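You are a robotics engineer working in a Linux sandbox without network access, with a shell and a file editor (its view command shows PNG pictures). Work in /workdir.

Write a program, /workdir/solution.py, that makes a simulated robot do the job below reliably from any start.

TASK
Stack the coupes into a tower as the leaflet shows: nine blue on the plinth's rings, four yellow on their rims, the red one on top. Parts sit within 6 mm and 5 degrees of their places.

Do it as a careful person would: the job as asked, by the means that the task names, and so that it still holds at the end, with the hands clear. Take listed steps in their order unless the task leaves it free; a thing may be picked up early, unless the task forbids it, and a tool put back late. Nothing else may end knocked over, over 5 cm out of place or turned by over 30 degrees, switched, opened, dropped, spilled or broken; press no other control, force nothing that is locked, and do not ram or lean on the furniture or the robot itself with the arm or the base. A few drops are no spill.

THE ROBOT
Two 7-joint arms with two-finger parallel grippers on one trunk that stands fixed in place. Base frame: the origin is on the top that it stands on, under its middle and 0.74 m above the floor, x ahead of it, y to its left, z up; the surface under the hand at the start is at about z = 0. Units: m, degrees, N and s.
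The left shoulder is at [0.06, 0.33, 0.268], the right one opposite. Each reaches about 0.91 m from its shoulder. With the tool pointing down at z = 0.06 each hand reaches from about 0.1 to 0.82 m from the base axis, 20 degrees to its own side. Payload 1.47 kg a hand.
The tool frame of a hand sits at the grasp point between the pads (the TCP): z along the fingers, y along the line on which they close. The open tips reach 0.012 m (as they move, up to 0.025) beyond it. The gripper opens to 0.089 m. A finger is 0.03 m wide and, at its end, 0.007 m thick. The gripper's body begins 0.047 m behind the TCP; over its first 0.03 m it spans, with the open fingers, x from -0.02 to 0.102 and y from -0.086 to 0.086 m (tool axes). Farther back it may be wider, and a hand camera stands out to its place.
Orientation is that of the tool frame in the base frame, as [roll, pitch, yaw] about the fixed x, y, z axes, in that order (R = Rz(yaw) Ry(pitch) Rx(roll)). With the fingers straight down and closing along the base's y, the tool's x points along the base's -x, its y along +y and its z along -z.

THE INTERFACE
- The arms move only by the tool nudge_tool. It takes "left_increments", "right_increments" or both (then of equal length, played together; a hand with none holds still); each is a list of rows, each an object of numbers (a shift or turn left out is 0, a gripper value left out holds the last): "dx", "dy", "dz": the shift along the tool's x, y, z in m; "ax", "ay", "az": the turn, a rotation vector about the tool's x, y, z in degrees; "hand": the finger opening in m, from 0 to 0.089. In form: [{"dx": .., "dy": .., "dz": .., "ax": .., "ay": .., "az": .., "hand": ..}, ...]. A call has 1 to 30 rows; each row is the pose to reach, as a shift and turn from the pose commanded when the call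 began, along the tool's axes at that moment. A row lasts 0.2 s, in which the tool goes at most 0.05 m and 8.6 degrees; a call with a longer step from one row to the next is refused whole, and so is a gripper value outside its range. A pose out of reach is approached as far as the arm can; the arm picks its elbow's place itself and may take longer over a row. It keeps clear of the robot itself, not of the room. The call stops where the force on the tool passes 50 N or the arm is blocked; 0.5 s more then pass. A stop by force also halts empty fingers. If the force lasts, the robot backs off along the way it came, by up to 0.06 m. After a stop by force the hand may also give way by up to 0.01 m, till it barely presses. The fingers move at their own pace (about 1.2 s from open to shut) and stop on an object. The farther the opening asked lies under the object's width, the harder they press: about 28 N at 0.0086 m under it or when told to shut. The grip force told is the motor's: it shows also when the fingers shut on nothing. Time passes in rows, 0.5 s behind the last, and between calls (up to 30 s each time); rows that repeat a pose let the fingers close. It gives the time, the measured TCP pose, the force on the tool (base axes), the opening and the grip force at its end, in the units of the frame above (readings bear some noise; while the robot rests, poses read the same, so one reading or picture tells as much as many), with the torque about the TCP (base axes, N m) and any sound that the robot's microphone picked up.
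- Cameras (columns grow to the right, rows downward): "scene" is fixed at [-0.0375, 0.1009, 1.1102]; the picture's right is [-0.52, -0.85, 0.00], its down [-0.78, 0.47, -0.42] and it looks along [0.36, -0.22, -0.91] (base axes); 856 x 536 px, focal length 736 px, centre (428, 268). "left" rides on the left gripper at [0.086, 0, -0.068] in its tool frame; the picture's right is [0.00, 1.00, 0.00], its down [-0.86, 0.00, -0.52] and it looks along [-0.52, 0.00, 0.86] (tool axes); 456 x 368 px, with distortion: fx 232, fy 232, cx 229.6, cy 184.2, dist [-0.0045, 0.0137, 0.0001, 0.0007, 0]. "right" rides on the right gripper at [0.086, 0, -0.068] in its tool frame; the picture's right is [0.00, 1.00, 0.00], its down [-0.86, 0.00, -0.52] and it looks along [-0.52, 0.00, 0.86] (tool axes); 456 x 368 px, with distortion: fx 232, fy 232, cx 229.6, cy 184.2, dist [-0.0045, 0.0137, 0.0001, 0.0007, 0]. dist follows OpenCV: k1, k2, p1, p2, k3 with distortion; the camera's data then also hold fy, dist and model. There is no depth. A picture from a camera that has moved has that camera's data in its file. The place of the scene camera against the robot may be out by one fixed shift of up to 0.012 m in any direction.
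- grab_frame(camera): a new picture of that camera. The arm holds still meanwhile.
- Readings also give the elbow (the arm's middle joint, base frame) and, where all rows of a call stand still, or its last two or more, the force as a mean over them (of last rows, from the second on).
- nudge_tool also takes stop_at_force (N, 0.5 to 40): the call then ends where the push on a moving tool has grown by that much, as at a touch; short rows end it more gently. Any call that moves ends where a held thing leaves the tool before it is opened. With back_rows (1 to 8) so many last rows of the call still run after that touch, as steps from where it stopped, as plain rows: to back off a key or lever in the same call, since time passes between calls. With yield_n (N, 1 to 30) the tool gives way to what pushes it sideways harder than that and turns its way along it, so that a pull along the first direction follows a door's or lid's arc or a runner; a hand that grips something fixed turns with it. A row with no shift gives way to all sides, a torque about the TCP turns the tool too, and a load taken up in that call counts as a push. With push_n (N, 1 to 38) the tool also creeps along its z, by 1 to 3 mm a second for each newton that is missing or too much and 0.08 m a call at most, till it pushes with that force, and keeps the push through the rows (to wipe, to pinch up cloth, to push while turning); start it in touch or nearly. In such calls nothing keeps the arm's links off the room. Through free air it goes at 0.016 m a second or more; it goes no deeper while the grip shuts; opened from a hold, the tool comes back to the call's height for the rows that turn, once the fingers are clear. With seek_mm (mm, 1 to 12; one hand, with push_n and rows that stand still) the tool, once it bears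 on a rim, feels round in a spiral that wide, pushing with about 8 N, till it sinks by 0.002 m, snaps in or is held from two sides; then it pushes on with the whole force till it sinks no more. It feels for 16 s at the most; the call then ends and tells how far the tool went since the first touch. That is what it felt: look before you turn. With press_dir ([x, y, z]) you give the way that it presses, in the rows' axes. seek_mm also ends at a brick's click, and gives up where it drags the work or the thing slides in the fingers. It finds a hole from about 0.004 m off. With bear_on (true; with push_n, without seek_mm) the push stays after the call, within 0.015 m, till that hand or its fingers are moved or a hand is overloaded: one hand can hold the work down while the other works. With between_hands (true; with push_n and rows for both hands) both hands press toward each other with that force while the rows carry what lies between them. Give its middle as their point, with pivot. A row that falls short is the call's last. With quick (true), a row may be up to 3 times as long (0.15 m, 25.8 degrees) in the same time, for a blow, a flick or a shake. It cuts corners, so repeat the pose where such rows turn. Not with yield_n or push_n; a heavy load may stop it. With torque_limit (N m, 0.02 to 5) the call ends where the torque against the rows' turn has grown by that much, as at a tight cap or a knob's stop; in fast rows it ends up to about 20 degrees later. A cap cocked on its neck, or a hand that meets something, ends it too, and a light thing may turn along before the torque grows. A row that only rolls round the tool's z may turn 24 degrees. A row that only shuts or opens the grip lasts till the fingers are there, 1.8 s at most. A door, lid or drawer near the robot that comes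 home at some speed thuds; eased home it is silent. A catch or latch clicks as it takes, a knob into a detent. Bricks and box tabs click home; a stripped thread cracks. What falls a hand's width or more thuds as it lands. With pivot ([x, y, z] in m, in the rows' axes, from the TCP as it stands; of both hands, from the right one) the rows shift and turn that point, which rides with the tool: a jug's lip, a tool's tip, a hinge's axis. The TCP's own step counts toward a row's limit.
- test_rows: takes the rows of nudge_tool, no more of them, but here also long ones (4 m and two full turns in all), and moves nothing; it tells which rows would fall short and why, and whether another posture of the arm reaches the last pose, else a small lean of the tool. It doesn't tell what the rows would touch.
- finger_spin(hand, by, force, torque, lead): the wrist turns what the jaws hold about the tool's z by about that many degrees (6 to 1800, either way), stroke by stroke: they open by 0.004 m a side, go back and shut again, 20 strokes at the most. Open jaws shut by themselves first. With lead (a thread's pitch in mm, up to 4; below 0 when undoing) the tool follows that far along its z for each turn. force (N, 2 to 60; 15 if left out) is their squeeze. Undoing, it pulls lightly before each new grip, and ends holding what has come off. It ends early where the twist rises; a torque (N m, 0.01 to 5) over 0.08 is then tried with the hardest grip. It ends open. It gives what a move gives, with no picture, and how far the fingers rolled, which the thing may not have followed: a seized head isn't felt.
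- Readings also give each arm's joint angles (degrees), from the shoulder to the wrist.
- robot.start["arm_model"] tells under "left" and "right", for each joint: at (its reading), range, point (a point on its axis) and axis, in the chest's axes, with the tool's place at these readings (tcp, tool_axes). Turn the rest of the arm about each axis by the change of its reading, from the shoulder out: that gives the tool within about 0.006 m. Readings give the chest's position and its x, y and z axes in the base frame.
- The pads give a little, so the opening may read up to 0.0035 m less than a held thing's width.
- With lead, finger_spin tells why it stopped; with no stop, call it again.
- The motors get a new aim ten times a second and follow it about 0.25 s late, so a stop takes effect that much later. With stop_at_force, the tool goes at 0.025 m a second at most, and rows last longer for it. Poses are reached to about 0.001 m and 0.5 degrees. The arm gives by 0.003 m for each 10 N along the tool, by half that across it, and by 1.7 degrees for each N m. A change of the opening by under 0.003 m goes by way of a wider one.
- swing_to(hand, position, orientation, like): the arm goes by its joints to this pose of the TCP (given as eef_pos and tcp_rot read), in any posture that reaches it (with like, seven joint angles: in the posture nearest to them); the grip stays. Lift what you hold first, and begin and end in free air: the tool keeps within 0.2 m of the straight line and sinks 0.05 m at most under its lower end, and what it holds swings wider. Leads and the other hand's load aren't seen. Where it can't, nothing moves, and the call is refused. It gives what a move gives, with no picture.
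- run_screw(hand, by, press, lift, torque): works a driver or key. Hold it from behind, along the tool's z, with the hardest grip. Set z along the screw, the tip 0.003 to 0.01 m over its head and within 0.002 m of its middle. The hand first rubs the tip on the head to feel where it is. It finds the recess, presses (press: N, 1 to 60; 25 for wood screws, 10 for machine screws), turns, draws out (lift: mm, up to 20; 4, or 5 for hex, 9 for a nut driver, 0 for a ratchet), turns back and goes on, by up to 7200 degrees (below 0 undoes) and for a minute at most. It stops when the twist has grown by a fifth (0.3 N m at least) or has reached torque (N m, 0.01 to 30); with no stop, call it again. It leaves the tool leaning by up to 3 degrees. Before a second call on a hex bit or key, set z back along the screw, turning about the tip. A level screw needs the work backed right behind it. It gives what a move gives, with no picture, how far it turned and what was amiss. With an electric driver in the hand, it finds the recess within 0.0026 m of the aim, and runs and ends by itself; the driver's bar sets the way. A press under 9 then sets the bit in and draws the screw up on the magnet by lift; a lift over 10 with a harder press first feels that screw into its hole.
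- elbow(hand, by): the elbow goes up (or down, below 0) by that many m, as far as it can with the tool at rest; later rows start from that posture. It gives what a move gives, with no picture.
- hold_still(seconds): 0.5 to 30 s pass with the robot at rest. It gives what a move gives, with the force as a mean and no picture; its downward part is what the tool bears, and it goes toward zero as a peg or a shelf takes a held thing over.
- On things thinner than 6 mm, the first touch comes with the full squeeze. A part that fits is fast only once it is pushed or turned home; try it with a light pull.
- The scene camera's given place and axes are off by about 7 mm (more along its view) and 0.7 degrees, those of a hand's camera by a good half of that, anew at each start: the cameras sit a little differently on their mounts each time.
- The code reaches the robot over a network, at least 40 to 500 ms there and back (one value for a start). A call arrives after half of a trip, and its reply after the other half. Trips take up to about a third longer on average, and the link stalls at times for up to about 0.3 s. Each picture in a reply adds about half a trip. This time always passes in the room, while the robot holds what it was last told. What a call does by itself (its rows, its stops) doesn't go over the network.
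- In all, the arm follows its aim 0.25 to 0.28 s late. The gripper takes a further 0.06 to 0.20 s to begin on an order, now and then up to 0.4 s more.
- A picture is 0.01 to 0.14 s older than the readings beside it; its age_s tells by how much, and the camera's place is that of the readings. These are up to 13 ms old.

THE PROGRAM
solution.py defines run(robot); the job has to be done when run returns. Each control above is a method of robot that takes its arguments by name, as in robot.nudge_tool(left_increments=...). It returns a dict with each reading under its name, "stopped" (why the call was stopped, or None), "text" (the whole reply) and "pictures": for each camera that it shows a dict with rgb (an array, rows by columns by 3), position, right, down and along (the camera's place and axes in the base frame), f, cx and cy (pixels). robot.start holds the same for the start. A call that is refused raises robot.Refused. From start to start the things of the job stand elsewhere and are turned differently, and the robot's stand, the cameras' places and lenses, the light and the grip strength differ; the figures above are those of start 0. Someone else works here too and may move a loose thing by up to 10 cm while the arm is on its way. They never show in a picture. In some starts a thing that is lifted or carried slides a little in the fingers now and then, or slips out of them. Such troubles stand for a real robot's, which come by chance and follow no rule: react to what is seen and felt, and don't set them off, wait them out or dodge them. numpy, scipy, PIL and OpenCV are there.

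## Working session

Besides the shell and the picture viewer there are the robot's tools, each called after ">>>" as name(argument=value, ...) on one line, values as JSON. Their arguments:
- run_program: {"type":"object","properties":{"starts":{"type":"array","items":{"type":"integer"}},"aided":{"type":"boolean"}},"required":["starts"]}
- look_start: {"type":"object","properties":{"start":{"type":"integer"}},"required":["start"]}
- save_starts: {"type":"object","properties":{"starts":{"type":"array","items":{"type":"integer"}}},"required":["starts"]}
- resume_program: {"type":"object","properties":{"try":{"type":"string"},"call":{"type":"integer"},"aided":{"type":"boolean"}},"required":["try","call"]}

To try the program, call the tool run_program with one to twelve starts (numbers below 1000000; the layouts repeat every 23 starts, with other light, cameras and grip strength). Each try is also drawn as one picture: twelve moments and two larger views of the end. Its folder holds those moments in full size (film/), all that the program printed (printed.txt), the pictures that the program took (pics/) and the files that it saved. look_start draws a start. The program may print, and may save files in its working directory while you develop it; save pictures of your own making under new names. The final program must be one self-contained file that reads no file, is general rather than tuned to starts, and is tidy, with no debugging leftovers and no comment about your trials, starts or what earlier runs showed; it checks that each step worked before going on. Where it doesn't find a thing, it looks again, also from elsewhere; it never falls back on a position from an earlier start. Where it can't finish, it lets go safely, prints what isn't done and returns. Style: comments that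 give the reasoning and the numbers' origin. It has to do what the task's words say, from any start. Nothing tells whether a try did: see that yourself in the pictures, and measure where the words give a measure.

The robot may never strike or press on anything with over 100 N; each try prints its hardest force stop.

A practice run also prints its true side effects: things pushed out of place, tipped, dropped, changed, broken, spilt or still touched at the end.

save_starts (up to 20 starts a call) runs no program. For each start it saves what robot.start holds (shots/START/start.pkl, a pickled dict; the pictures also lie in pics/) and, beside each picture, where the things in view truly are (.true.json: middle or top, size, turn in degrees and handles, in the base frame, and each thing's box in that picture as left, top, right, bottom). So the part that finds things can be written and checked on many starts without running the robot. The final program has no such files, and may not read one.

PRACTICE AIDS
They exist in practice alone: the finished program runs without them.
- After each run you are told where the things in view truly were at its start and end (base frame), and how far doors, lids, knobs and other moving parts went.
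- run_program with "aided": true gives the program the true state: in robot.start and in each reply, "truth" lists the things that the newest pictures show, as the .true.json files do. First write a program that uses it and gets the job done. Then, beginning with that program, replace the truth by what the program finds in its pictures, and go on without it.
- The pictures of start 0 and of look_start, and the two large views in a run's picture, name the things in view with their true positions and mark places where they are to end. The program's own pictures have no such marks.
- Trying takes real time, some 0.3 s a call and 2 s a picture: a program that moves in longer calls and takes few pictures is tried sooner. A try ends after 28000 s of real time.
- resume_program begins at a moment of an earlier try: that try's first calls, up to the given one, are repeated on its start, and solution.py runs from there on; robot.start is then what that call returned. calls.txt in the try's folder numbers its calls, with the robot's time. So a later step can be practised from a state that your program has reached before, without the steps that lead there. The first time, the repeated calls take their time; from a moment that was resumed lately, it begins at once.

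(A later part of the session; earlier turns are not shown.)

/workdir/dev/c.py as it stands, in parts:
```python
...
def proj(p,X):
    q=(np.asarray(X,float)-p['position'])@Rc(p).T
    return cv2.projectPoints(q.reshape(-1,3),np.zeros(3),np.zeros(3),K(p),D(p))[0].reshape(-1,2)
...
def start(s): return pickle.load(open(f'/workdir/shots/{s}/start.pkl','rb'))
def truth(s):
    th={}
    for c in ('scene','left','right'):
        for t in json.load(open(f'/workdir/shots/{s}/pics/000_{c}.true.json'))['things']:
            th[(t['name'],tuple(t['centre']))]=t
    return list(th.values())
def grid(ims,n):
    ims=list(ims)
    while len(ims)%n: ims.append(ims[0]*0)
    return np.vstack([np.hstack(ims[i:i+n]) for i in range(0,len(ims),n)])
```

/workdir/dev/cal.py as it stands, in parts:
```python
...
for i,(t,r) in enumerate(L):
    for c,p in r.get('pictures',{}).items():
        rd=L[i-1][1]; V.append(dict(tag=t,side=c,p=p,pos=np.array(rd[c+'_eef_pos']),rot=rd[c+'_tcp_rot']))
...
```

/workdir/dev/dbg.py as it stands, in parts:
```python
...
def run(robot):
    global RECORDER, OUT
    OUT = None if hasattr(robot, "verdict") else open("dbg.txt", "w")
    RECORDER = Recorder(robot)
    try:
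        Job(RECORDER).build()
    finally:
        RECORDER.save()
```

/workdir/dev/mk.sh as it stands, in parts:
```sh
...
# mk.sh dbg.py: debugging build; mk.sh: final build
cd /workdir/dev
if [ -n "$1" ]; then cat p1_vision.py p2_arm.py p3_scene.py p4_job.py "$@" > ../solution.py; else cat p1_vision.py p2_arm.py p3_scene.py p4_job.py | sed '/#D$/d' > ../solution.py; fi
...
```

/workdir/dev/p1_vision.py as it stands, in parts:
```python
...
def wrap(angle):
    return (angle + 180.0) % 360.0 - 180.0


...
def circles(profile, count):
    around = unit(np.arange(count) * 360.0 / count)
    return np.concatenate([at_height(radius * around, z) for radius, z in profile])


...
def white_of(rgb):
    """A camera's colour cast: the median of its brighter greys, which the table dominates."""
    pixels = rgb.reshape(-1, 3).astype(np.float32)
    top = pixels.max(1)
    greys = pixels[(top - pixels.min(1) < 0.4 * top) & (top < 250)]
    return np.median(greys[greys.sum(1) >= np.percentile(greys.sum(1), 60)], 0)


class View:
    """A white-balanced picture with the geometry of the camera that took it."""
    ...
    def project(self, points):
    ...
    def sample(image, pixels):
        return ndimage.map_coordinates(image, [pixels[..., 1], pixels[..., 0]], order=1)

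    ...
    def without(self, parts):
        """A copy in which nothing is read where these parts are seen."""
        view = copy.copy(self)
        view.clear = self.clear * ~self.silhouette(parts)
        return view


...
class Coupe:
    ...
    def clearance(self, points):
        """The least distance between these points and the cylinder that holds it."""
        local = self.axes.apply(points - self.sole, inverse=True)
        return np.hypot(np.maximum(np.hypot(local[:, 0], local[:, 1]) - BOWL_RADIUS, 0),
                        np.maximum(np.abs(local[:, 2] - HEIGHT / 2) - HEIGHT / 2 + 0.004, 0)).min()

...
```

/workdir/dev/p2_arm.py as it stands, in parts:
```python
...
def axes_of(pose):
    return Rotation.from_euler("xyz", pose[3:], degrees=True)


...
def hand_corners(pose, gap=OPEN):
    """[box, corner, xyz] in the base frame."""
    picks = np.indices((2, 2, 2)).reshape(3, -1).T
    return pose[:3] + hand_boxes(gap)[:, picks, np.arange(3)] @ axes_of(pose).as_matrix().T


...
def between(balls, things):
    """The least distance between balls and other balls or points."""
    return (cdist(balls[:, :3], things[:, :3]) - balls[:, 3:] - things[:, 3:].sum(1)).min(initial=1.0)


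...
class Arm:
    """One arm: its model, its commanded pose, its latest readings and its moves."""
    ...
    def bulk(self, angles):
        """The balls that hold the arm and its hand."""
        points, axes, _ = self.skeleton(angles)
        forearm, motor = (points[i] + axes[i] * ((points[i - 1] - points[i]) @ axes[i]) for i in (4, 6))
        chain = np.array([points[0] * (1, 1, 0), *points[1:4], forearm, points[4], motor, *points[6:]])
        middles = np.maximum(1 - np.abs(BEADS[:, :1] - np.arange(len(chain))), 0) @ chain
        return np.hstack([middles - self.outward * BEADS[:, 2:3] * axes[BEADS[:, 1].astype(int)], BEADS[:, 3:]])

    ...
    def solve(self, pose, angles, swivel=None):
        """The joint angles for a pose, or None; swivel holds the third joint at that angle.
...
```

```bash
cd /workdir && sed -i 's/hasattr(robot, "verdict")/type(robot).__name__ == "Mock"/' dev/dbg.py; ls runs/014_start127 runs/014_start127/film runs/014_start134/film; cat > dev/lg.py <<'EOF'
import sys, pickle, numpy as np
np.set_printoptions(suppress=True, linewidth=200)
def load(r): return pickle.load(open(f'/workdir/runs/{r}/log.pkl','rb'))
if __name__=='__main__':
    L=load(sys.argv[1]); a,b=int(sys.argv[2]),int(sys.argv[3])
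    for i,(n,k,r) in list(enumerate(L))[a:b+1]:
        s='left' if 'left_increments' in k or k.get('hand')=='left' or k.get('camera')=='left' else 'right'
        if n in('nudge_tool','swing_to'):
            print(i,n,s,len(k.get(s+'_increments',[])),'t',r.get('t'),np.round(r[s+'_eef_pos'],3),np.round(r[s+'_tcp_rot']),np.round(r[s+'_joint angles']),'gap',r[s+'_finger_gap'],'F',r[s+'_wrist_force'],(r['stopped'] or '')[:70])
        else: print(i,n,k.get('camera',''),r.get('text','')[:60] if n=='test_rows' else '')
EOF
python3 dev/lg.py 014_start127 10 20;  python3 dev/lg.py 014_start134 10 20
```

```text
runs/014_start127:
calls.txt
film
film.png
log.pkl
pics
printed.txt
solution.py

runs/014_start127/film:
00_0s.png
01_0s.png
02_5s.png
03_5s.png
04_11s.png
05_11s.png
06_18s.png
07_18s.png
08_23s.png
09_23s.png
10_26s.png
11_26s.png

runs/014_start134/film:
00_0s.png
01_8s.png
02_8s.png
03_13s.png
04_13s.png
05_18s.png
06_18s.png
07_24s.png
08_24s.png
09_30s.png
10_30s.png
11_31s.png
10 test_rows  every row is in reach
11 nudge_tool left 14 t 18.0 [ 0.323 -0.262  0.22 ] [180.   0.  34.] [71. 38. -8. 66.  5. 77. 97.] gap 0.0698 F [0.9, 0.1, 0.3] 
12 grab_frame left 
13 test_rows  every row is in reach
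14 nudge_tool left 4 t 20.2 [ 0.323 -0.262  0.29 ] [180.   0.  34.] [70. 40. -7. 50.  5. 90. 98.] gap 0.0698 F [-0.2, 1.2, -0.9] 
15 swing_to left 0 t 21.6 [ 0.323 -0.262  0.29 ] [180.   0.  34.] [ 56.  41.  20.  49. -13.  91. 105.] gap 0.0698 F [0.5, 0.3, -0.5] 
16 swing_to left 0 t 23.1 [ 0.323 -0.262  0.29 ] [-180.    0.   34.] [ 44.  48.  51.  48. -36.  96. 114.] gap 0.0698 F [0.0, -0.3, 0.1] 
17 test_rows  every row is in reach
18 nudge_tool left 14 t 25.5 [ 0.319 -0.019  0.289] [-180.   -1.    2.] [-52.  23. 117. 115. -22.  76.  73.] gap 0.0698 F [0.2, -0.1, 1.0] stopped in row 8 (left hand): the arm was blocked (forearm on somethin
10 test_rows  every row is in reach
11 nudge_tool left 14 t 23.5 [ 0.248 -0.035  0.219] [180.   0.  37.] [ 32. -12.  29. 130.   7.  61.  94.] gap 0.07 F [0.5, 0.7, 0.6] 
12 grab_frame left 
13 test_rows  every row is in reach
14 nudge_tool left 14 t 28.5 [0.401 0.453 0.359] [180.  -0.  20.] [ 19. -26. -29. 117. -13.  86.  13.] gap 0.07 F [1.0, 0.5, -1.0] 
15 swing_to left 0 t 30.5 [0.39  0.449 0.374] [-180.   -2.   19.] [ 46. -41. -43. 116. -27.  95.  28.] gap 0.07 F [-0.1, -0.4, 0.6] stopped (left hand): the arm was blocked; the commanded pose is now th
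```

View /workdir/runs/014_start134/film.png

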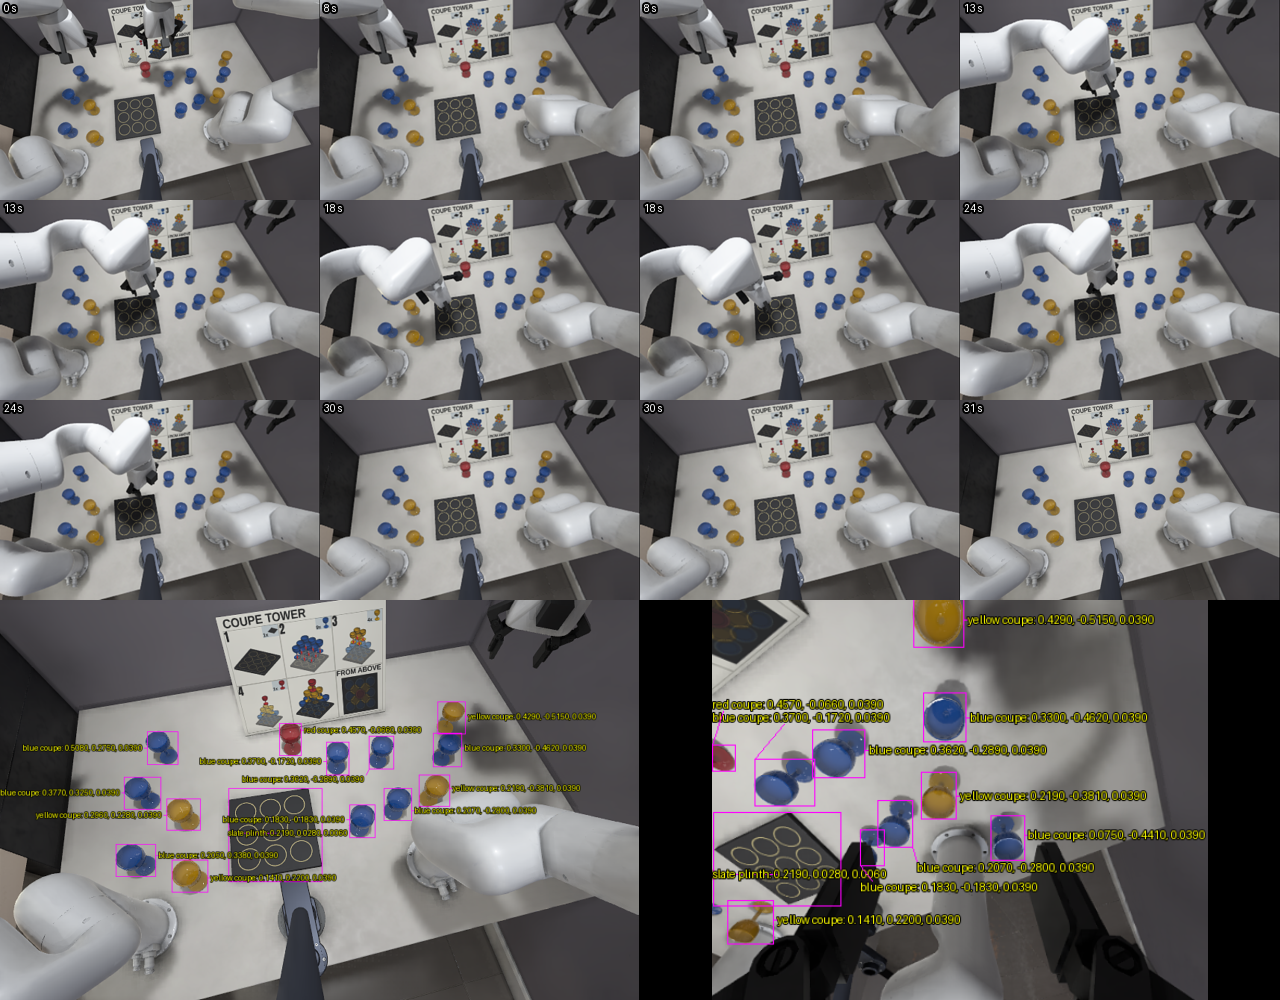

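```bash
cd /workdir/dev && cat > /tmp/t_blk.py <<'EOF'
import sys, types
sys.dont_write_bytecode=True
sys.path.insert(0,'/workdir/dev'); sys.path.insert(0,'/workdir')
import numpy as np, lg, solution as S
for r,i in (('014_start127',18),('014_start134',15)):
    L=lg.load(r); rob=types.SimpleNamespace(start=L[0][2]); a=S.Arm(rob,'left')
    b=a.bulk(np.array(L[i][2]['left_joint angles']))
    o=np.argsort(-(b[:32,1]+b[:32,3]))[:5]
    print(r, L[i][2]['text'][:300]); print(np.c_[o,b[o],b[o,1]+b[o,3]].round(3))
EOF
python3 /tmp/t_blk.py
cat > /tmp/t_top.py <<'EOF'
import sys
sys.dont_write_bytecode=True
sys.path.insert(0,'/workdir/dev')
import numpy as np, cv2, c as C
ims=[]
for L in map(int,sys.argv[2:]):
    xs=np.arange(0.85,-0.35,-0.005); ys=np.arange(1.0,-1.0,-0.005)
    X,Y=np.meshgrid(xs,ys,indexing='ij'); P=np.stack([X,Y,0*X],-1).reshape(-1,3)
    acc=[]
    for n in (L,L+23,L+46):
        if n>62: continue
        st=C.start(n)
        for cam in ('scene',):
            p=st['pictures'][cam]; uv=C.proj(p,P).reshape(X.shape+(2,)).astype(np.float32)
            im=cv2.remap(p['rgb'],uv[...,0],uv[...,1],cv2.INTER_LINEAR).astype(float); im[im.sum(-1)==0]=np.nan; acc.append(im)
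    im=np.nan_to_num(np.nanmin(acc,0)).astype(np.uint8).copy()
    th=C.truth(L); pl=[t for t in th if 'plinth' in t['name']][0]['centre']; lf=[t for t in th if t['name']=='leaflet'][0]['centre']
    for y in np.arange(-0.8,0.81,0.2): cv2.line(im,(int((1-y)/0.005),0),(int((1-y)/0.005),8),(0,255,0),1)
    for y in (pl[1]-0.68,pl[1]+0.68): cv2.line(im,(int((1-y)/0.005),0),(int((1-y)/0.005),240),(255,0,0),1)
    cv2.putText(im,str(L),(5,230),0,0.6,(255,255,0),2); ims.append(im)
cv2.imwrite(sys.argv[1],C.grid(ims,4)[...,::-1])
EOF
python3 -W ignore /tmp/t_top.py /tmp/top.png $(seq 0 22)
```

```text
014_start127 t: 25.5
left_eef_pos: [0.3186, -0.0192, 0.2891]
left_tcp_rot: [-179.7, -0.9, 1.7]
left_wrist_force: [0.2, -0.1, 1.0]
left_wrist_torque: [-0.01, 0.1, -0.02]
left_finger_gap: 0.0698
left_grip_force: 0.0
left_joint angles: [-52.2, 22.9, 116.6, 115.4, -22.0, 76.4, 73.4]
left_elbow: [0.1548, 0.3766, 0.54
[[13.     0.111  0.4    0.549  0.062  0.462]
 [16.     0.21   0.399  0.524  0.058  0.457]
 [12.     0.093  0.394  0.499  0.062  0.456]
 [17.     0.223  0.396  0.554  0.058  0.454]
 [18.     0.236  0.393  0.583  0.058  0.451]]
014_start134 t: 30.5
left_eef_pos: [0.3904, 0.449, 0.3745]
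left_tcp_rot: [-179.7, -1.6, 19.4]
left_wrist_force: [-0.1, -0.4, 0.6]
left_wrist_torque: [-0.02, -0.05, -0.01]
left_finger_gap: 0.07
left_grip_force: 0.0
left_joint angles: [46.3, -40.6, -42.7, 115.7, -27.3, 94.6, 27.7]
left_elbow: [-0.026, 0.4726, 0.51
[[18.    -0.016  0.558  0.545  0.058  0.616]
 [19.     0.068  0.551  0.565  0.058  0.609]
 [17.    -0.015  0.543  0.516  0.058  0.601]
 [16.    -0.014  0.529  0.487  0.058  0.587]
 [24.     0.215  0.516  0.61   0.055  0.571]]
```

View /tmp/top.png

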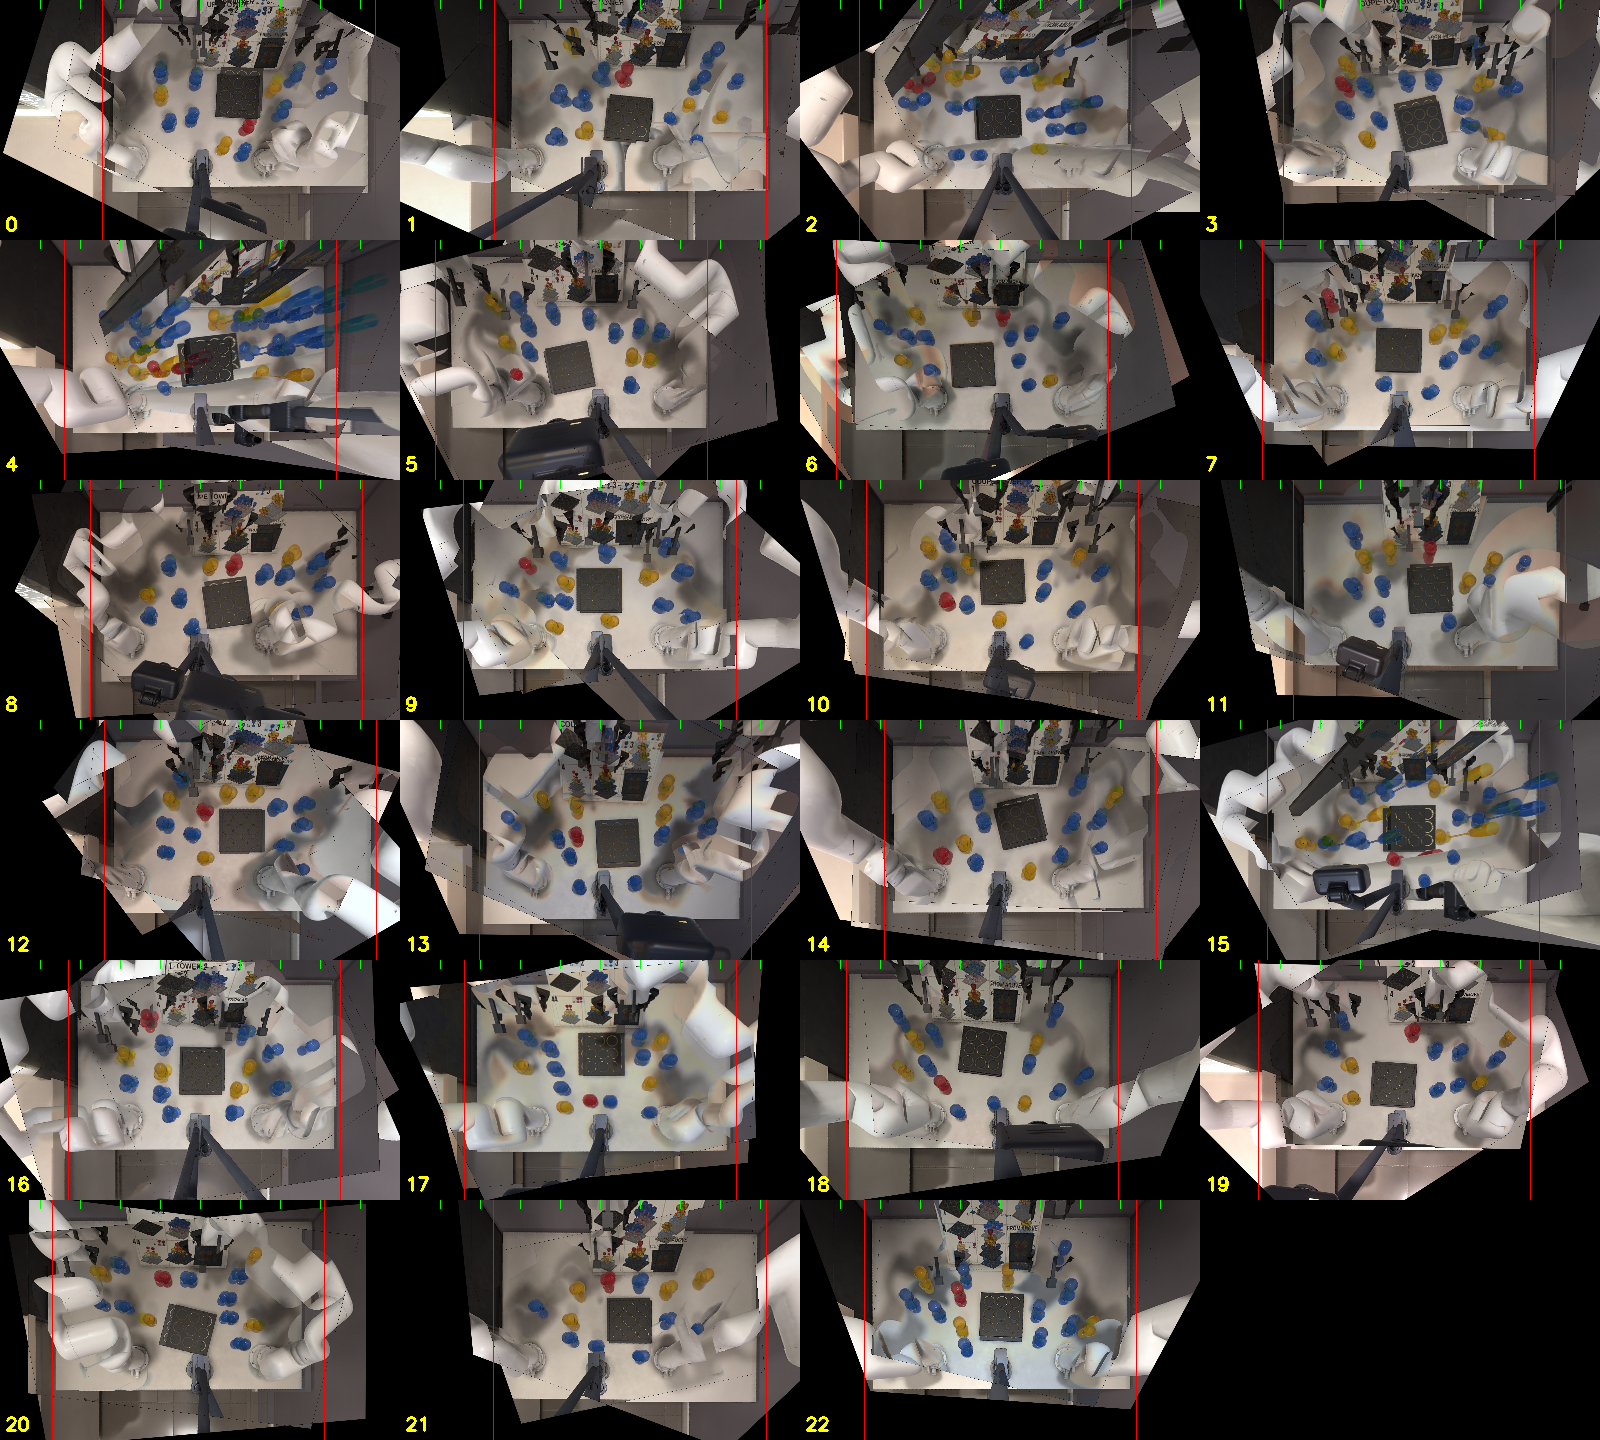

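```bash
cd /workdir/dev && cat > cmp.py <<'EOF'
import sys, types, glob, os
sys.dont_write_bytecode=True
sys.path.insert(0,'/workdir/dev'); sys.path.insert(0,'/workdir')
import numpy as np, lg, solution as S
from scipy.spatial.transform import Rotation as Rot
def goals(p0, rows):
    R0=S.axes_of(p0); out=[]; last=p0
    for r in rows:
        e=(R0*Rot.from_rotvec([r.get(k,0) for k in('ax','ay','az')],degrees=True)).as_euler('xyz',degrees=True)
        last=np.append(p0[:3]+R0.apply([r.get(k,0) for k in('dx','dy','dz')]),last[3:]+S.wrap(e-last[3:])); out.append(last)
    return out
def replay(r, verbose=None, lim=0.02):
    L=lg.load(r); rob=types.SimpleNamespace(start=L[0][2]); arms={s:S.Arm(rob,s) for s in('left','right')}; prev=L[0][2]; errs=[]
    for i,(n,k,rep) in enumerate(L):
        if n=='nudge_tool' and 'stop_at_force' not in k and 'refused' not in rep:
            s='left' if 'left_increments' in k else 'right'; a=arms[s]
            p0=np.r_[prev[s+'_eef_pos'],prev[s+'_tcp_rot']]; q=q0=np.array(prev[s+'_joint angles']); m=9
            for g in goals(p0,k[s+'_increments']):
                q=a.solve(g,q)
                if q is None: break
                b=a.bulk(q); o=arms['left' if s=='right' else 'right']; bs=np.vstack([S.POLE,o.bulk(np.array(prev[o.side+'_joint angles']))])
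                sp=min(S.between(b[S.SWINGING],bs),S.between(b[S.WRIST],b[S.TRUNK]),S.clearance(g,np.vstack([bs,b[S.TRUNK]]))); m=min(m,sp)
                if i==verbose: print(g.round(3),q.round(),round(sp,3), (b[:32,1]+b[:32,3]).max().round(3))
            real=np.array(rep[s+'_joint angles'])
            e=9 if q is None else np.linalg.norm(a.bulk(q)[:,:3]-a.bulk(real)[:,:3],axis=1).max(); errs.append(e)
            if e>lim and 'left the tool' not in (rep['stopped'] or ''): print(r,i,s,'err %.3f'%e,'minself %.3f'%m,'from',q0.round(),'model',None if q is None else q.round(),'real',real.round(),(rep['stopped'] or '')[:40])
        if 'left_joint angles' in rep: prev=rep
    return errs
if __name__=='__main__':
    if len(sys.argv)>2 and sys.argv[2].isdigit(): replay(sys.argv[1],int(sys.argv[2]))
    else:
        e=np.concatenate([replay(os.path.basename(d)) for p in sys.argv[1:] for d in sorted(glob.glob('/workdir/runs/'+p+'*'))]); print(len(e),np.percentile(e,[50,90,99]).round(3))
EOF
python3 cmp.py 014_start127 18; python3 cmp.py 014
```

```text
[   0.321   -0.239    0.29  -179.906    0.002   30.559] [ 36.  43.  55.  60. -34.  92. 112.] 0.05 0.395
[   0.32    -0.193    0.29  -179.905    0.011   23.889] [ 22.  34.  61.  77. -29.  86. 105.] 0.05 0.395
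[   0.32    -0.147    0.29  -179.904    0.02    17.589] [  8.  26.  68.  90. -24.  81.  95.] 0.05 0.395
[   0.32    -0.101    0.29  -179.905    0.028   11.639] [-10.  17.  78. 100. -17.  77.  83.] 0.05 0.395
[   0.32    -0.055    0.29  -179.907    0.035    6.115] [-57.   7. 116. 110.  -6.  73.  67.] 0.05 0.405
[   0.32    -0.008    0.29  -179.91     0.042    1.118] [-59.  22. 121. 117. -20.  76.  70.] 0.05 0.466
[   0.32     0.036    0.297 -179.912    0.047   -3.064] [-64.  32. 127. 121. -26.  80.  69.] 0.05 0.514
[   0.32     0.069    0.328 -179.914    0.049   -5.767] [-68.  38. 132. 120. -27.  88.  66.] 0.05 0.543
[   0.32     0.103    0.359 -179.916    0.052   -7.998] [-71.  43. 136. 118. -28.  95.  63.] 0.05 0.568
[   0.321    0.149    0.36  -179.917    0.053  -10.062] [-75.  50. 139. 121. -31.  99.  60.] 0.05 0.605
[   0.331    0.194    0.36  -179.918    0.052  -10.437] [-79.  55. 140. 122. -33. 103.  56.] 0.05 0.636
[   0.345    0.238    0.36  -179.917    0.05   -10.176] [-83.  60. 139. 122. -36. 107.  52.] 0.05 0.661
[   0.352    0.267    0.36  -179.917    0.048   -9.954] [-85.  62. 139. 122. -38. 109.  49.] 0.05 0.676
[   0.355    0.278    0.36  -179.917    0.048   -9.867] [-86.  63. 139. 122. -39. 110.  48.] 0.05 0.681
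014_start127 18 left err 0.309 minself 0.050 from [ 44.  48.  51.  48. -36.  96. 114.] model [-86.  63. 139. 122. -39. 110.  48.] real [-52.  23. 117. 115. -22.  76.  73.] stopped in row 8 (left hand): the arm wa
014_start127 18 left err 0.309 minself 0.050 from [ 44.  48.  51.  48. -36.  96. 114.] model [-86.  63. 139. 122. -39. 110.  48.] real [-52.  23. 117. 115. -22.  76.  73.] stopped in row 8 (left hand): the arm wa
014_start128 17 left err 0.024 minself 0.050 from [ 59.   8.   8. 109.  -1.  63. 101.] model [ 38. -42. -31. 125. -20.  93.  23.] real [ 43. -45. -33. 124. -22.  95.  26.] 
1356 [0.002 0.005 0.015]
```

```bash
cd /workdir/dev && cat > /tmp/t_edge.py <<'EOF'
import sys, types
sys.dont_write_bytecode=True
sys.path.insert(0,'/workdir/dev'); sys.path.insert(0,'/workdir')
import numpy as np, cv2, c as C, solution as S
from scipy import ndimage
BALL=S.circles([(np.sqrt(1-z*z),z) for z in np.linspace(-1,1,7)],12)
def views_of(n):
    st=C.start(n); rob=types.SimpleNamespace(start=st); arms=[S.Arm(rob,s) for s in('left','right')]; out=[]
    for cam,p in st['pictures'].items():
        v=S.View(cam,p,S.white_of(p['rgb']),np.zeros(6))
        if cam!='scene': v.clear[int(0.82*len(v.clear)):]=0
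        parts=[]
        for a in arms:
            parts+=[b[:3]+BALL*(b[3]+0.012) for b in a.bulk(a.angles)[:32 if a.side!=cam else 24]]+list(S.hand_corners(a.pose,0.089)[:7 if a.side!=cam else 2])
        out.append(v.without(parts))
    return out
def profile(v,side):
    xs=np.arange(-0.08,0.68,0.008); ys=np.arange(0.36,0.95,0.004)*side
    P=np.stack([*np.meshgrid(xs,ys,indexing='ij'),np.zeros((len(xs),len(ys)))],-1)
    px=v.project(P); g=np.log(v.sample(v.grey,px)+0.05); cl=v.sample(v.clear,px)>0.99
    step=g[:,:-3]-g[:,3:]; ok=cl[:,:-3]&cl[:,3:]
    step=ndimage.maximum_filter1d(step,3,axis=1)
    return np.abs(ys[:-3])+0.006,(np.clip(step/0.12,0,1)*ok).sum(0),ok.sum(0)
if __name__=='__main__':
  for L in range(int(sys.argv[1]),23,2):
    th=C.truth(L); pl=[t for t in th if 'plinth' in t['name']][0]['centre']; lf=[t for t in th if t['name']=='leaflet'][0]['centre']
    cy=[t['centre'][1] for k in (L,L+23,L+46) if k<63 for t in C.truth(k) if t['name'].endswith('coupe')]
    line='%2d pl %.2f lf %.2f %.2f cy %.2f %.2f'%(L,pl[1],lf[0]-.0985,lf[1],max(cy),min(cy)); V={n:views_of(n) for n in (L,L+23,L+46) if n<63}
    for side in (1,-1):
        line+=' |'
        for n in V:
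            pr=[profile(v,side) for v in V[n]]; y=pr[0][0]; s=sum(p[1] for p in pr)/(sum(p[2] for p in pr)+12)
            i=np.argmax(s>max(0.8*s.max(),0)); i=i+np.argmax(s[i:i+4]); line+=' %.3f(%.2f)'%(y[i],s[i])
    print(line)
EOF
export OMP_NUM_THREADS=1 OPENBLAS_NUM_THREADS=1; (python3 /tmp/t_edge.py 0 > /tmp/f0.txt & python3 /tmp/t_edge.py 1 > /tmp/f1.txt; wait); sort -n /tmp/f0.txt /tmp/f1.txt
```

```text
 0 pl -0.20 lf 0.51 -0.19 cy 0.19 -0.61 | 0.430(0.57) 0.718(0.19) 0.430(0.61) | 0.594(0.62) 0.830(0.64) 0.838(0.81)
 1 pl -0.15 lf 0.51 -0.22 cy 0.18 -0.68 | 0.450(0.66) 0.438(0.83) 0.450(0.82) | 0.814(0.72) 0.830(0.91) 0.826(0.82)
 2 pl 0.02 lf 0.53 0.05 cy 0.44 -0.32 | 0.370(0.32) 0.370(0.42) 0.626(0.86) | 0.382(0.34) 0.646(0.78) 0.378(0.50)
 3 pl -0.10 lf 0.49 -0.07 cy 0.26 -0.52 | 0.530(0.48) 0.534(0.59) 0.538(0.71) | 0.754(0.84) 0.734(0.88) 0.722(0.86)
 4 pl -0.00 lf 0.52 -0.02 cy 0.43 -0.40 | 0.630(0.84) 0.370(0.26) 0.618(0.59) | 0.618(0.85) 0.742(0.52) 0.698(0.82)
 5 pl 0.14 lf 0.52 0.10 cy 0.49 -0.28 | 0.722(0.74) 0.730(0.76) 0.730(0.64) | 0.522(0.69) 0.526(0.56) 0.534(0.61)
 6 pl 0.14 lf 0.51 0.10 cy 0.57 -0.29 | 0.730(0.81) 0.722(0.85) 0.734(0.80) | 0.542(0.25) 0.370(0.25) 0.534(0.59)
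 7 pl 0.01 lf 0.53 -0.00 cy 0.39 -0.45 | 0.642(0.81) 0.370(0.41) 0.626(0.81) | 0.446(0.46) 0.622(0.72) 0.638(0.80)
 8 pl -0.13 lf 0.47 -0.17 cy 0.24 -0.58 | 0.494(0.57) 0.478(0.33) 0.470(0.40) | 0.774(0.92) 0.778(0.77) 0.782(0.81)
 9 pl 0.00 lf 0.52 -0.01 cy 0.43 -0.42 | 0.382(0.12) 0.626(0.45) 0.638(0.76) | 0.630(0.81) 0.434(0.47) 0.610(0.75)
10 pl -0.01 lf 0.52 -0.08 cy 0.33 -0.48 | 0.590(0.52) 0.578(0.82) 0.578(0.69) | 0.678(0.84) 0.674(0.84) 0.686(0.71)
11 pl -0.15 lf 0.51 -0.15 cy 0.22 -0.59 | 0.482(0.46) 0.478(0.82) 0.494(0.82) | 0.786(0.89) 0.790(0.83) 0.786(0.85)
12 pl -0.20 lf 0.52 -0.19 cy 0.16 -0.48 | 0.366(0.08) 0.426(0.81) 0.438(0.68) | 0.826(0.79) 0.830(0.79) 0.822(0.81)
13 pl -0.08 lf 0.46 -0.02 cy 0.42 -0.50 | 0.578(0.82) 0.586(0.50) 0.606(0.50) | 0.690(0.72) 0.690(0.82) 0.682(0.80)
14 pl -0.10 lf 0.52 -0.09 cy 0.34 -0.54 | 0.542(0.43) 0.534(0.82) 0.378(0.22) | 0.370(0.44) 0.718(0.74) 0.582(0.51)
15 pl -0.02 lf 0.53 0.06 cy 0.44 -0.43 | 0.626(0.54) 0.634(0.54) 0.370(0.31) | 0.634(0.77) 0.630(0.79) 0.686(0.63)
16 pl -0.02 lf 0.52 -0.04 cy 0.34 -0.51 | 0.586(0.66) 0.578(0.51) 0.562(0.60) | 0.658(0.43) 0.654(0.59) 0.670(0.69)
17 pl -0.00 lf 0.52 0.01 cy 0.37 -0.32 | 0.626(0.88) 0.638(0.86) | 0.642(0.14) 0.786(0.29)
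18 pl 0.09 lf 0.51 0.11 cy 0.46 -0.38 | 0.446(0.44) 0.750(0.82) | 0.538(0.79) 0.542(0.82)
19 pl 0.03 lf 0.52 -0.15 cy 0.34 -0.52 | 0.530(0.86) 0.538(0.88) | 0.442(0.32) 0.370(0.46)
20 pl 0.06 lf 0.51 0.10 cy 0.48 -0.28 | 0.722(0.71) 0.726(0.75) | 0.498(0.40) 0.818(0.86)
21 pl -0.15 lf 0.48 -0.17 cy 0.28 -0.59 | 0.374(0.25) 0.482(0.82) | 0.778(0.88) 0.770(0.90)
22 pl -0.00 lf 0.50 0.04 cy 0.42 -0.41 | 0.630(0.52) 0.634(0.86) | 0.618(0.50) 0.638(0.80)
```

```bash
cd /workdir/runs && grep -v '  held\|  down\|  plinth\|  no [lcf]' 014_start136/printed.txt | cut -c1-170 | sed -n '9,48p'; echo; grep -v '  held\|  down\|  plinth\|  no [lcf]\|  new' 014_start128/printed.txt | cut -c1-230 | sed -n '9,24p'; grep -h 'TROUBLE\|gone\|stray\|hint' 014_start1{15,16,20,21,23,26,35}/printed.txt | cut -c1-200
```

```text
[30]   new blue [0.288 0.281 0.   ] scene 1.0
[30]   new blue [0.143 0.126 0.   ] scene 0.86
[30]   new blue [ 0.408 -0.193  0.   ] scene 1.0
[30]   new blue [ 0.062 -0.197  0.   ] scene 0.91
[30]   new blue [ 0.231 -0.324  0.   ] scene 0.76
[30]   new yellow [0.226 0.124 0.   ] scene 1.0
[30]   new yellow [0.368 0.093 0.   ] scene 1.0
[30]   new yellow [ 0.375 -0.325  0.   ] scene 1.0
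[30]   new yellow [ 0.429 -0.487  0.   ] scene 0.85
[30]   new red [ 0.412 -0.046  0.   ] scene 1.0
[30]   new blue [ 0.206 -0.595  0.   ] right 1.0
[30]   new blue [ 0.194 -0.474  0.   ] right 0.97
[30]   new blue [0.107 0.006 0.   ] left 0.97
[30] plinth at [ 0.2445 -0.1499 -0.357 ], rings fit to 0.15 mm; leaflet at [ 0.478 -0.18   0.   ]
[36]   new blue [ 0.066 -0.445  0.   ] right 0.84
[36] missing [] 14
[36] front [1. 1.] [46.6 30.3 15.5 15.3] 
 [[ 0.3  0.8  0.8  0.8  0.8  0.8  0.8  0.8  0.8  0.2  0.8  0.8  0.8  0.2]
 [20.   1.8  1.1  1.8  1.3  0.8  1.1  0.8  0.8  0.7  0.8  0.8  0.8  0.2]]
[41]   gone blue [ 0.066 -0.445  0.   ]
[41]   new blue [ 0.063 -0.199  0.   ] right 0.93
[45] pick right blue [ 0.0625 -0.1991  0.    ] moved [ 1.3 -1.4  0. ] 0.93 gap 0.0552 19.9 twist 1 pitch 20.0 swivels [None, None, None] [None, None, None]
[55] None: off by [ 0.4 -0.8  0. ] mm 0.84 right 98.7 [0.26 0.04 0.  ]
[60]   new blue [ 0.192 -0.474  0.   ] right 0.88
[62] pick right blue [ 0.1922 -0.4737  0.    ] moved [-0.1 -1.   0. ] 0.88 gap 0.0541 19.8 twist 0 pitch 20.0 swivels [None, None, None] [None, None, 0]
[75] None: off by [ 2.2 -0.1  0. ] mm 0.86 right 139.2 [0.32 0.16 0.  ]
[82]   new blue [0.26 0.04 0.  ] left 0.97
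[84] pick left blue [0.2602 0.0395 0.    ] moved [-0.2  0.4  0. ] 0.97 gap 0.0557 19.7 twist 30 pitch 0.0 swivels [None, None, None] [0, None, None]
[97] blue at [-1.0, -1.0]: off by [-1.1 -0.9 -0. ] mm 0.91 left 180.4 [ 0.1821 -0.2115  0.012 ]
[100]   new blue [0.106 0.005 0.   ] left 0.95
[104] pick left blue [0.1064 0.0053 0.    ] moved [-1.6  0.   0. ] 0.95 gap 0.0555 19.2 twist 104 pitch 0.0 swivels [None, None, None] [None, None, None]
[122] blue at [0.0, -1.0]: off by [ 0.5 -0.5 -0. ] mm 0.81 left 219.2 [ 0.2441 -0.2119  0.012 ]
[125]   new blue [0.142 0.126 0.   ] left 1.0
[127] pick left blue [0.1416 0.1263 0.    ] moved [-0.8  0.6  0. ] 1.0 gap 0.0552 19.6 twist 59 pitch 0.0 swivels [None, None, None] [None, None, None]
[142] blue at [-1.0, 0.0]: off by [-1.2 -0.1 -0. ] mm 0.92 left 252.2 [ 0.1825 -0.1495  0.012 ]
[145]   new blue [0.321 0.161 0.   ] left 0.98
[149] pick left blue [0.321  0.1611 0.    ] moved [-1.1  0.6  0. ] 0.98 gap 0.0548 20.6 twist 119 pitch 0.0 swivels [None, None, None] [None, None, None]
[160] blue at [1.0, -1.0]: off by [-0.8 -0.6 -0. ] mm 0.98 left 281.0 [ 0.3061 -0.2123  0.012 ]
[163]   new blue [0.284 0.281 0.   ] left 0.95
[167] pick left blue [0.2843 0.2811 0.    ] moved [-3.6  0.6  0. ] 0.95 gap 0.0556 19.9 twist 119 pitch 0.0 swivels [None, None, None] [None, None, None]

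[33] plinth at [ 0.2328 -0.0776  3.0461], rings fit to 0.18 mm; leaflet at [ 0.458 -0.012 -3.   ]
[34] missing [] 14
[34] front [ 1. -1.] [25.4 26.1 13.3 13.4] 
 [[0.9 0.9 0.2 0.9 0.9 0.9 0.9 0.9 0.9 0.9 0.2 0.9 0.9 0.2]
 [1.9 1.2 0.2 1.3 0.9 0.9 0.9 0.9 0.9 0.9 0.2 0.9 0.9 0.2]]
[41] pick right blue [ 0.2097 -0.3942  0.    ] moved [-2.8 -1.6  0. ] 0.99 gap 0.0548 28.4 twist 44 pitch 20.0 swivels [None, None, None] [None, None, None]
[51] None: off by [-1.2 -1.5  0. ] mm 0.85 right 78.2 [ 0.38 -0.53  0.  ]
[61] pick right blue [ 0.2579 -0.2819  0.    ] moved [ 1.7 -0.6  0. ] 0.91 gap 0.055 27.8 twist 0 pitch 0.0 swivels [None, None, -25] [None, None, None]
[64] TROUBLE the coupe met something on its way down: stopped in row 7 (right hand): the held thing left the tool; the commanded pose is now the measured one [  0.186  -0.036   0.164 180.1    -0.1   -41.8  ]
[68]   hint [ 0.186 -0.036] ['blue']
[74]   stray fits [(np.float64(1.8), array([ 0.265, -0.012,  0.039]), 87), (np.float64(1.77), array([ 0.265, -0.011,  0.039]), 86), (np.float64(1.74), array([ 0.265, -0.012,  0.039]), 87), (np.float64(1.75), array([ 0.265, -0.012,
[74]   stray blue [ 0.2449 -0.0167  0.0382] 87 15
[81] pick right blue [ 0.2073 -0.0278  0.0358] moved [ 0. -1.  0.] 1.0 gap 0.0548 28.1 twist -42 pitch 32.0 swivels [None, None, None] [None, None, None]
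[83] TROUBLE the right arm stopped: stopped in row 10 (right hand): the held thing left the tool; the commanded pose is now the measured one [  0.354   0.032   0.187 180.     23.1    15.1  ]
[87]   hint [0.354 0.032] ['blue']
[99]   stray fits [(np.float64(1.15), array([0.398, 0.075, 0.03 ]), 85)]
[42]   gone yellow [ 0.113 -0.11   0.   ]
[52] TROUBLE the coupe met something on its way down: stopped in row 22 (right hand): the force on the tool changed by as much as was asked; the commanded pose now lies on the row's line, as far along
[30]   hint [ 0.164 -0.498] ['blue']
[237] TROUBLE the right hand has no way to the coupe [  0.263  -0.09    0.131 180.3    -1.02   40.   ]
[239] TROUBLE the right hand has no way to the coupe [  0.262  -0.09    0.191 180.3    -1.013  40.   ]
[38] TROUBLE the coupe did not touch down where it should [  0.146  -0.047   0.08  179.8    20.9    29.1  ]
[104]   gone blue [ 0.341 -0.399  0.   ]
[178] TROUBLE the coupe met something on its way down: stopped in row 1 (right hand): the held thing left the tool; the commanded pose is now the measured one [  0.314  -0.166   0.187 180.1    -0.2   
[182]   hint [ 0.314 -0.166] ['blue']
[188]   stray fits [(np.float64(2.14), array([ 0.309, -0.157,  0.073]), 1), (np.float64(2.13), array([ 0.309, -0.157,  0.073]), 1), (np.float64(2.17), array([ 0.309, -0.157,  0.073]), 1)]
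[188]   stray blue [ 0.3087 -0.1573  0.051 ] 0 0
[217] TROUBLE the right arm stopped: stopped in row 13 (right hand): the held thing left the tool; the commanded pose is now the measured one [  0.454  -0.042   0.188 180.1    -0.2   -35.9  ]
[221]   hint [ 0.454 -0.042] ['blue']
[227]   stray fits [(np.float64(3.24), array([0.248, 0.052, 0.026]), 88), (np.float64(3.32), array([0.248, 0.052, 0.026]), 88), (np.float64(3.27), array([0.248, 0.052, 0.026]), 88), (np.float64(3.24),
[227]   stray blue [0.2688 0.0491 0.0252] 88 172
[365] TROUBLE the left arm stopped: stopped in row 20 (left hand): the held thing left the tool; the commanded pose is now the measured one [  0.411  -0.232   0.188 179.4     0.1   -40.3  ]
[369]   hint [ 0.411 -0.232] ['blue']
[382]   hint [ 0.42  -0.005] ['blue']
[388]   stray fits [(np.float64(2.64), array([ 0.401, -0.018,  0.027]), 87), (np.float64(2.67), array([ 0.401, -0.018,  0.027]), 86), (np.float64(2.63), array([ 0.401, -0.018,  0.027]), 87), (np.float
[388]   stray blue [ 0.4068 -0.0385  0.0257] 86 106
```

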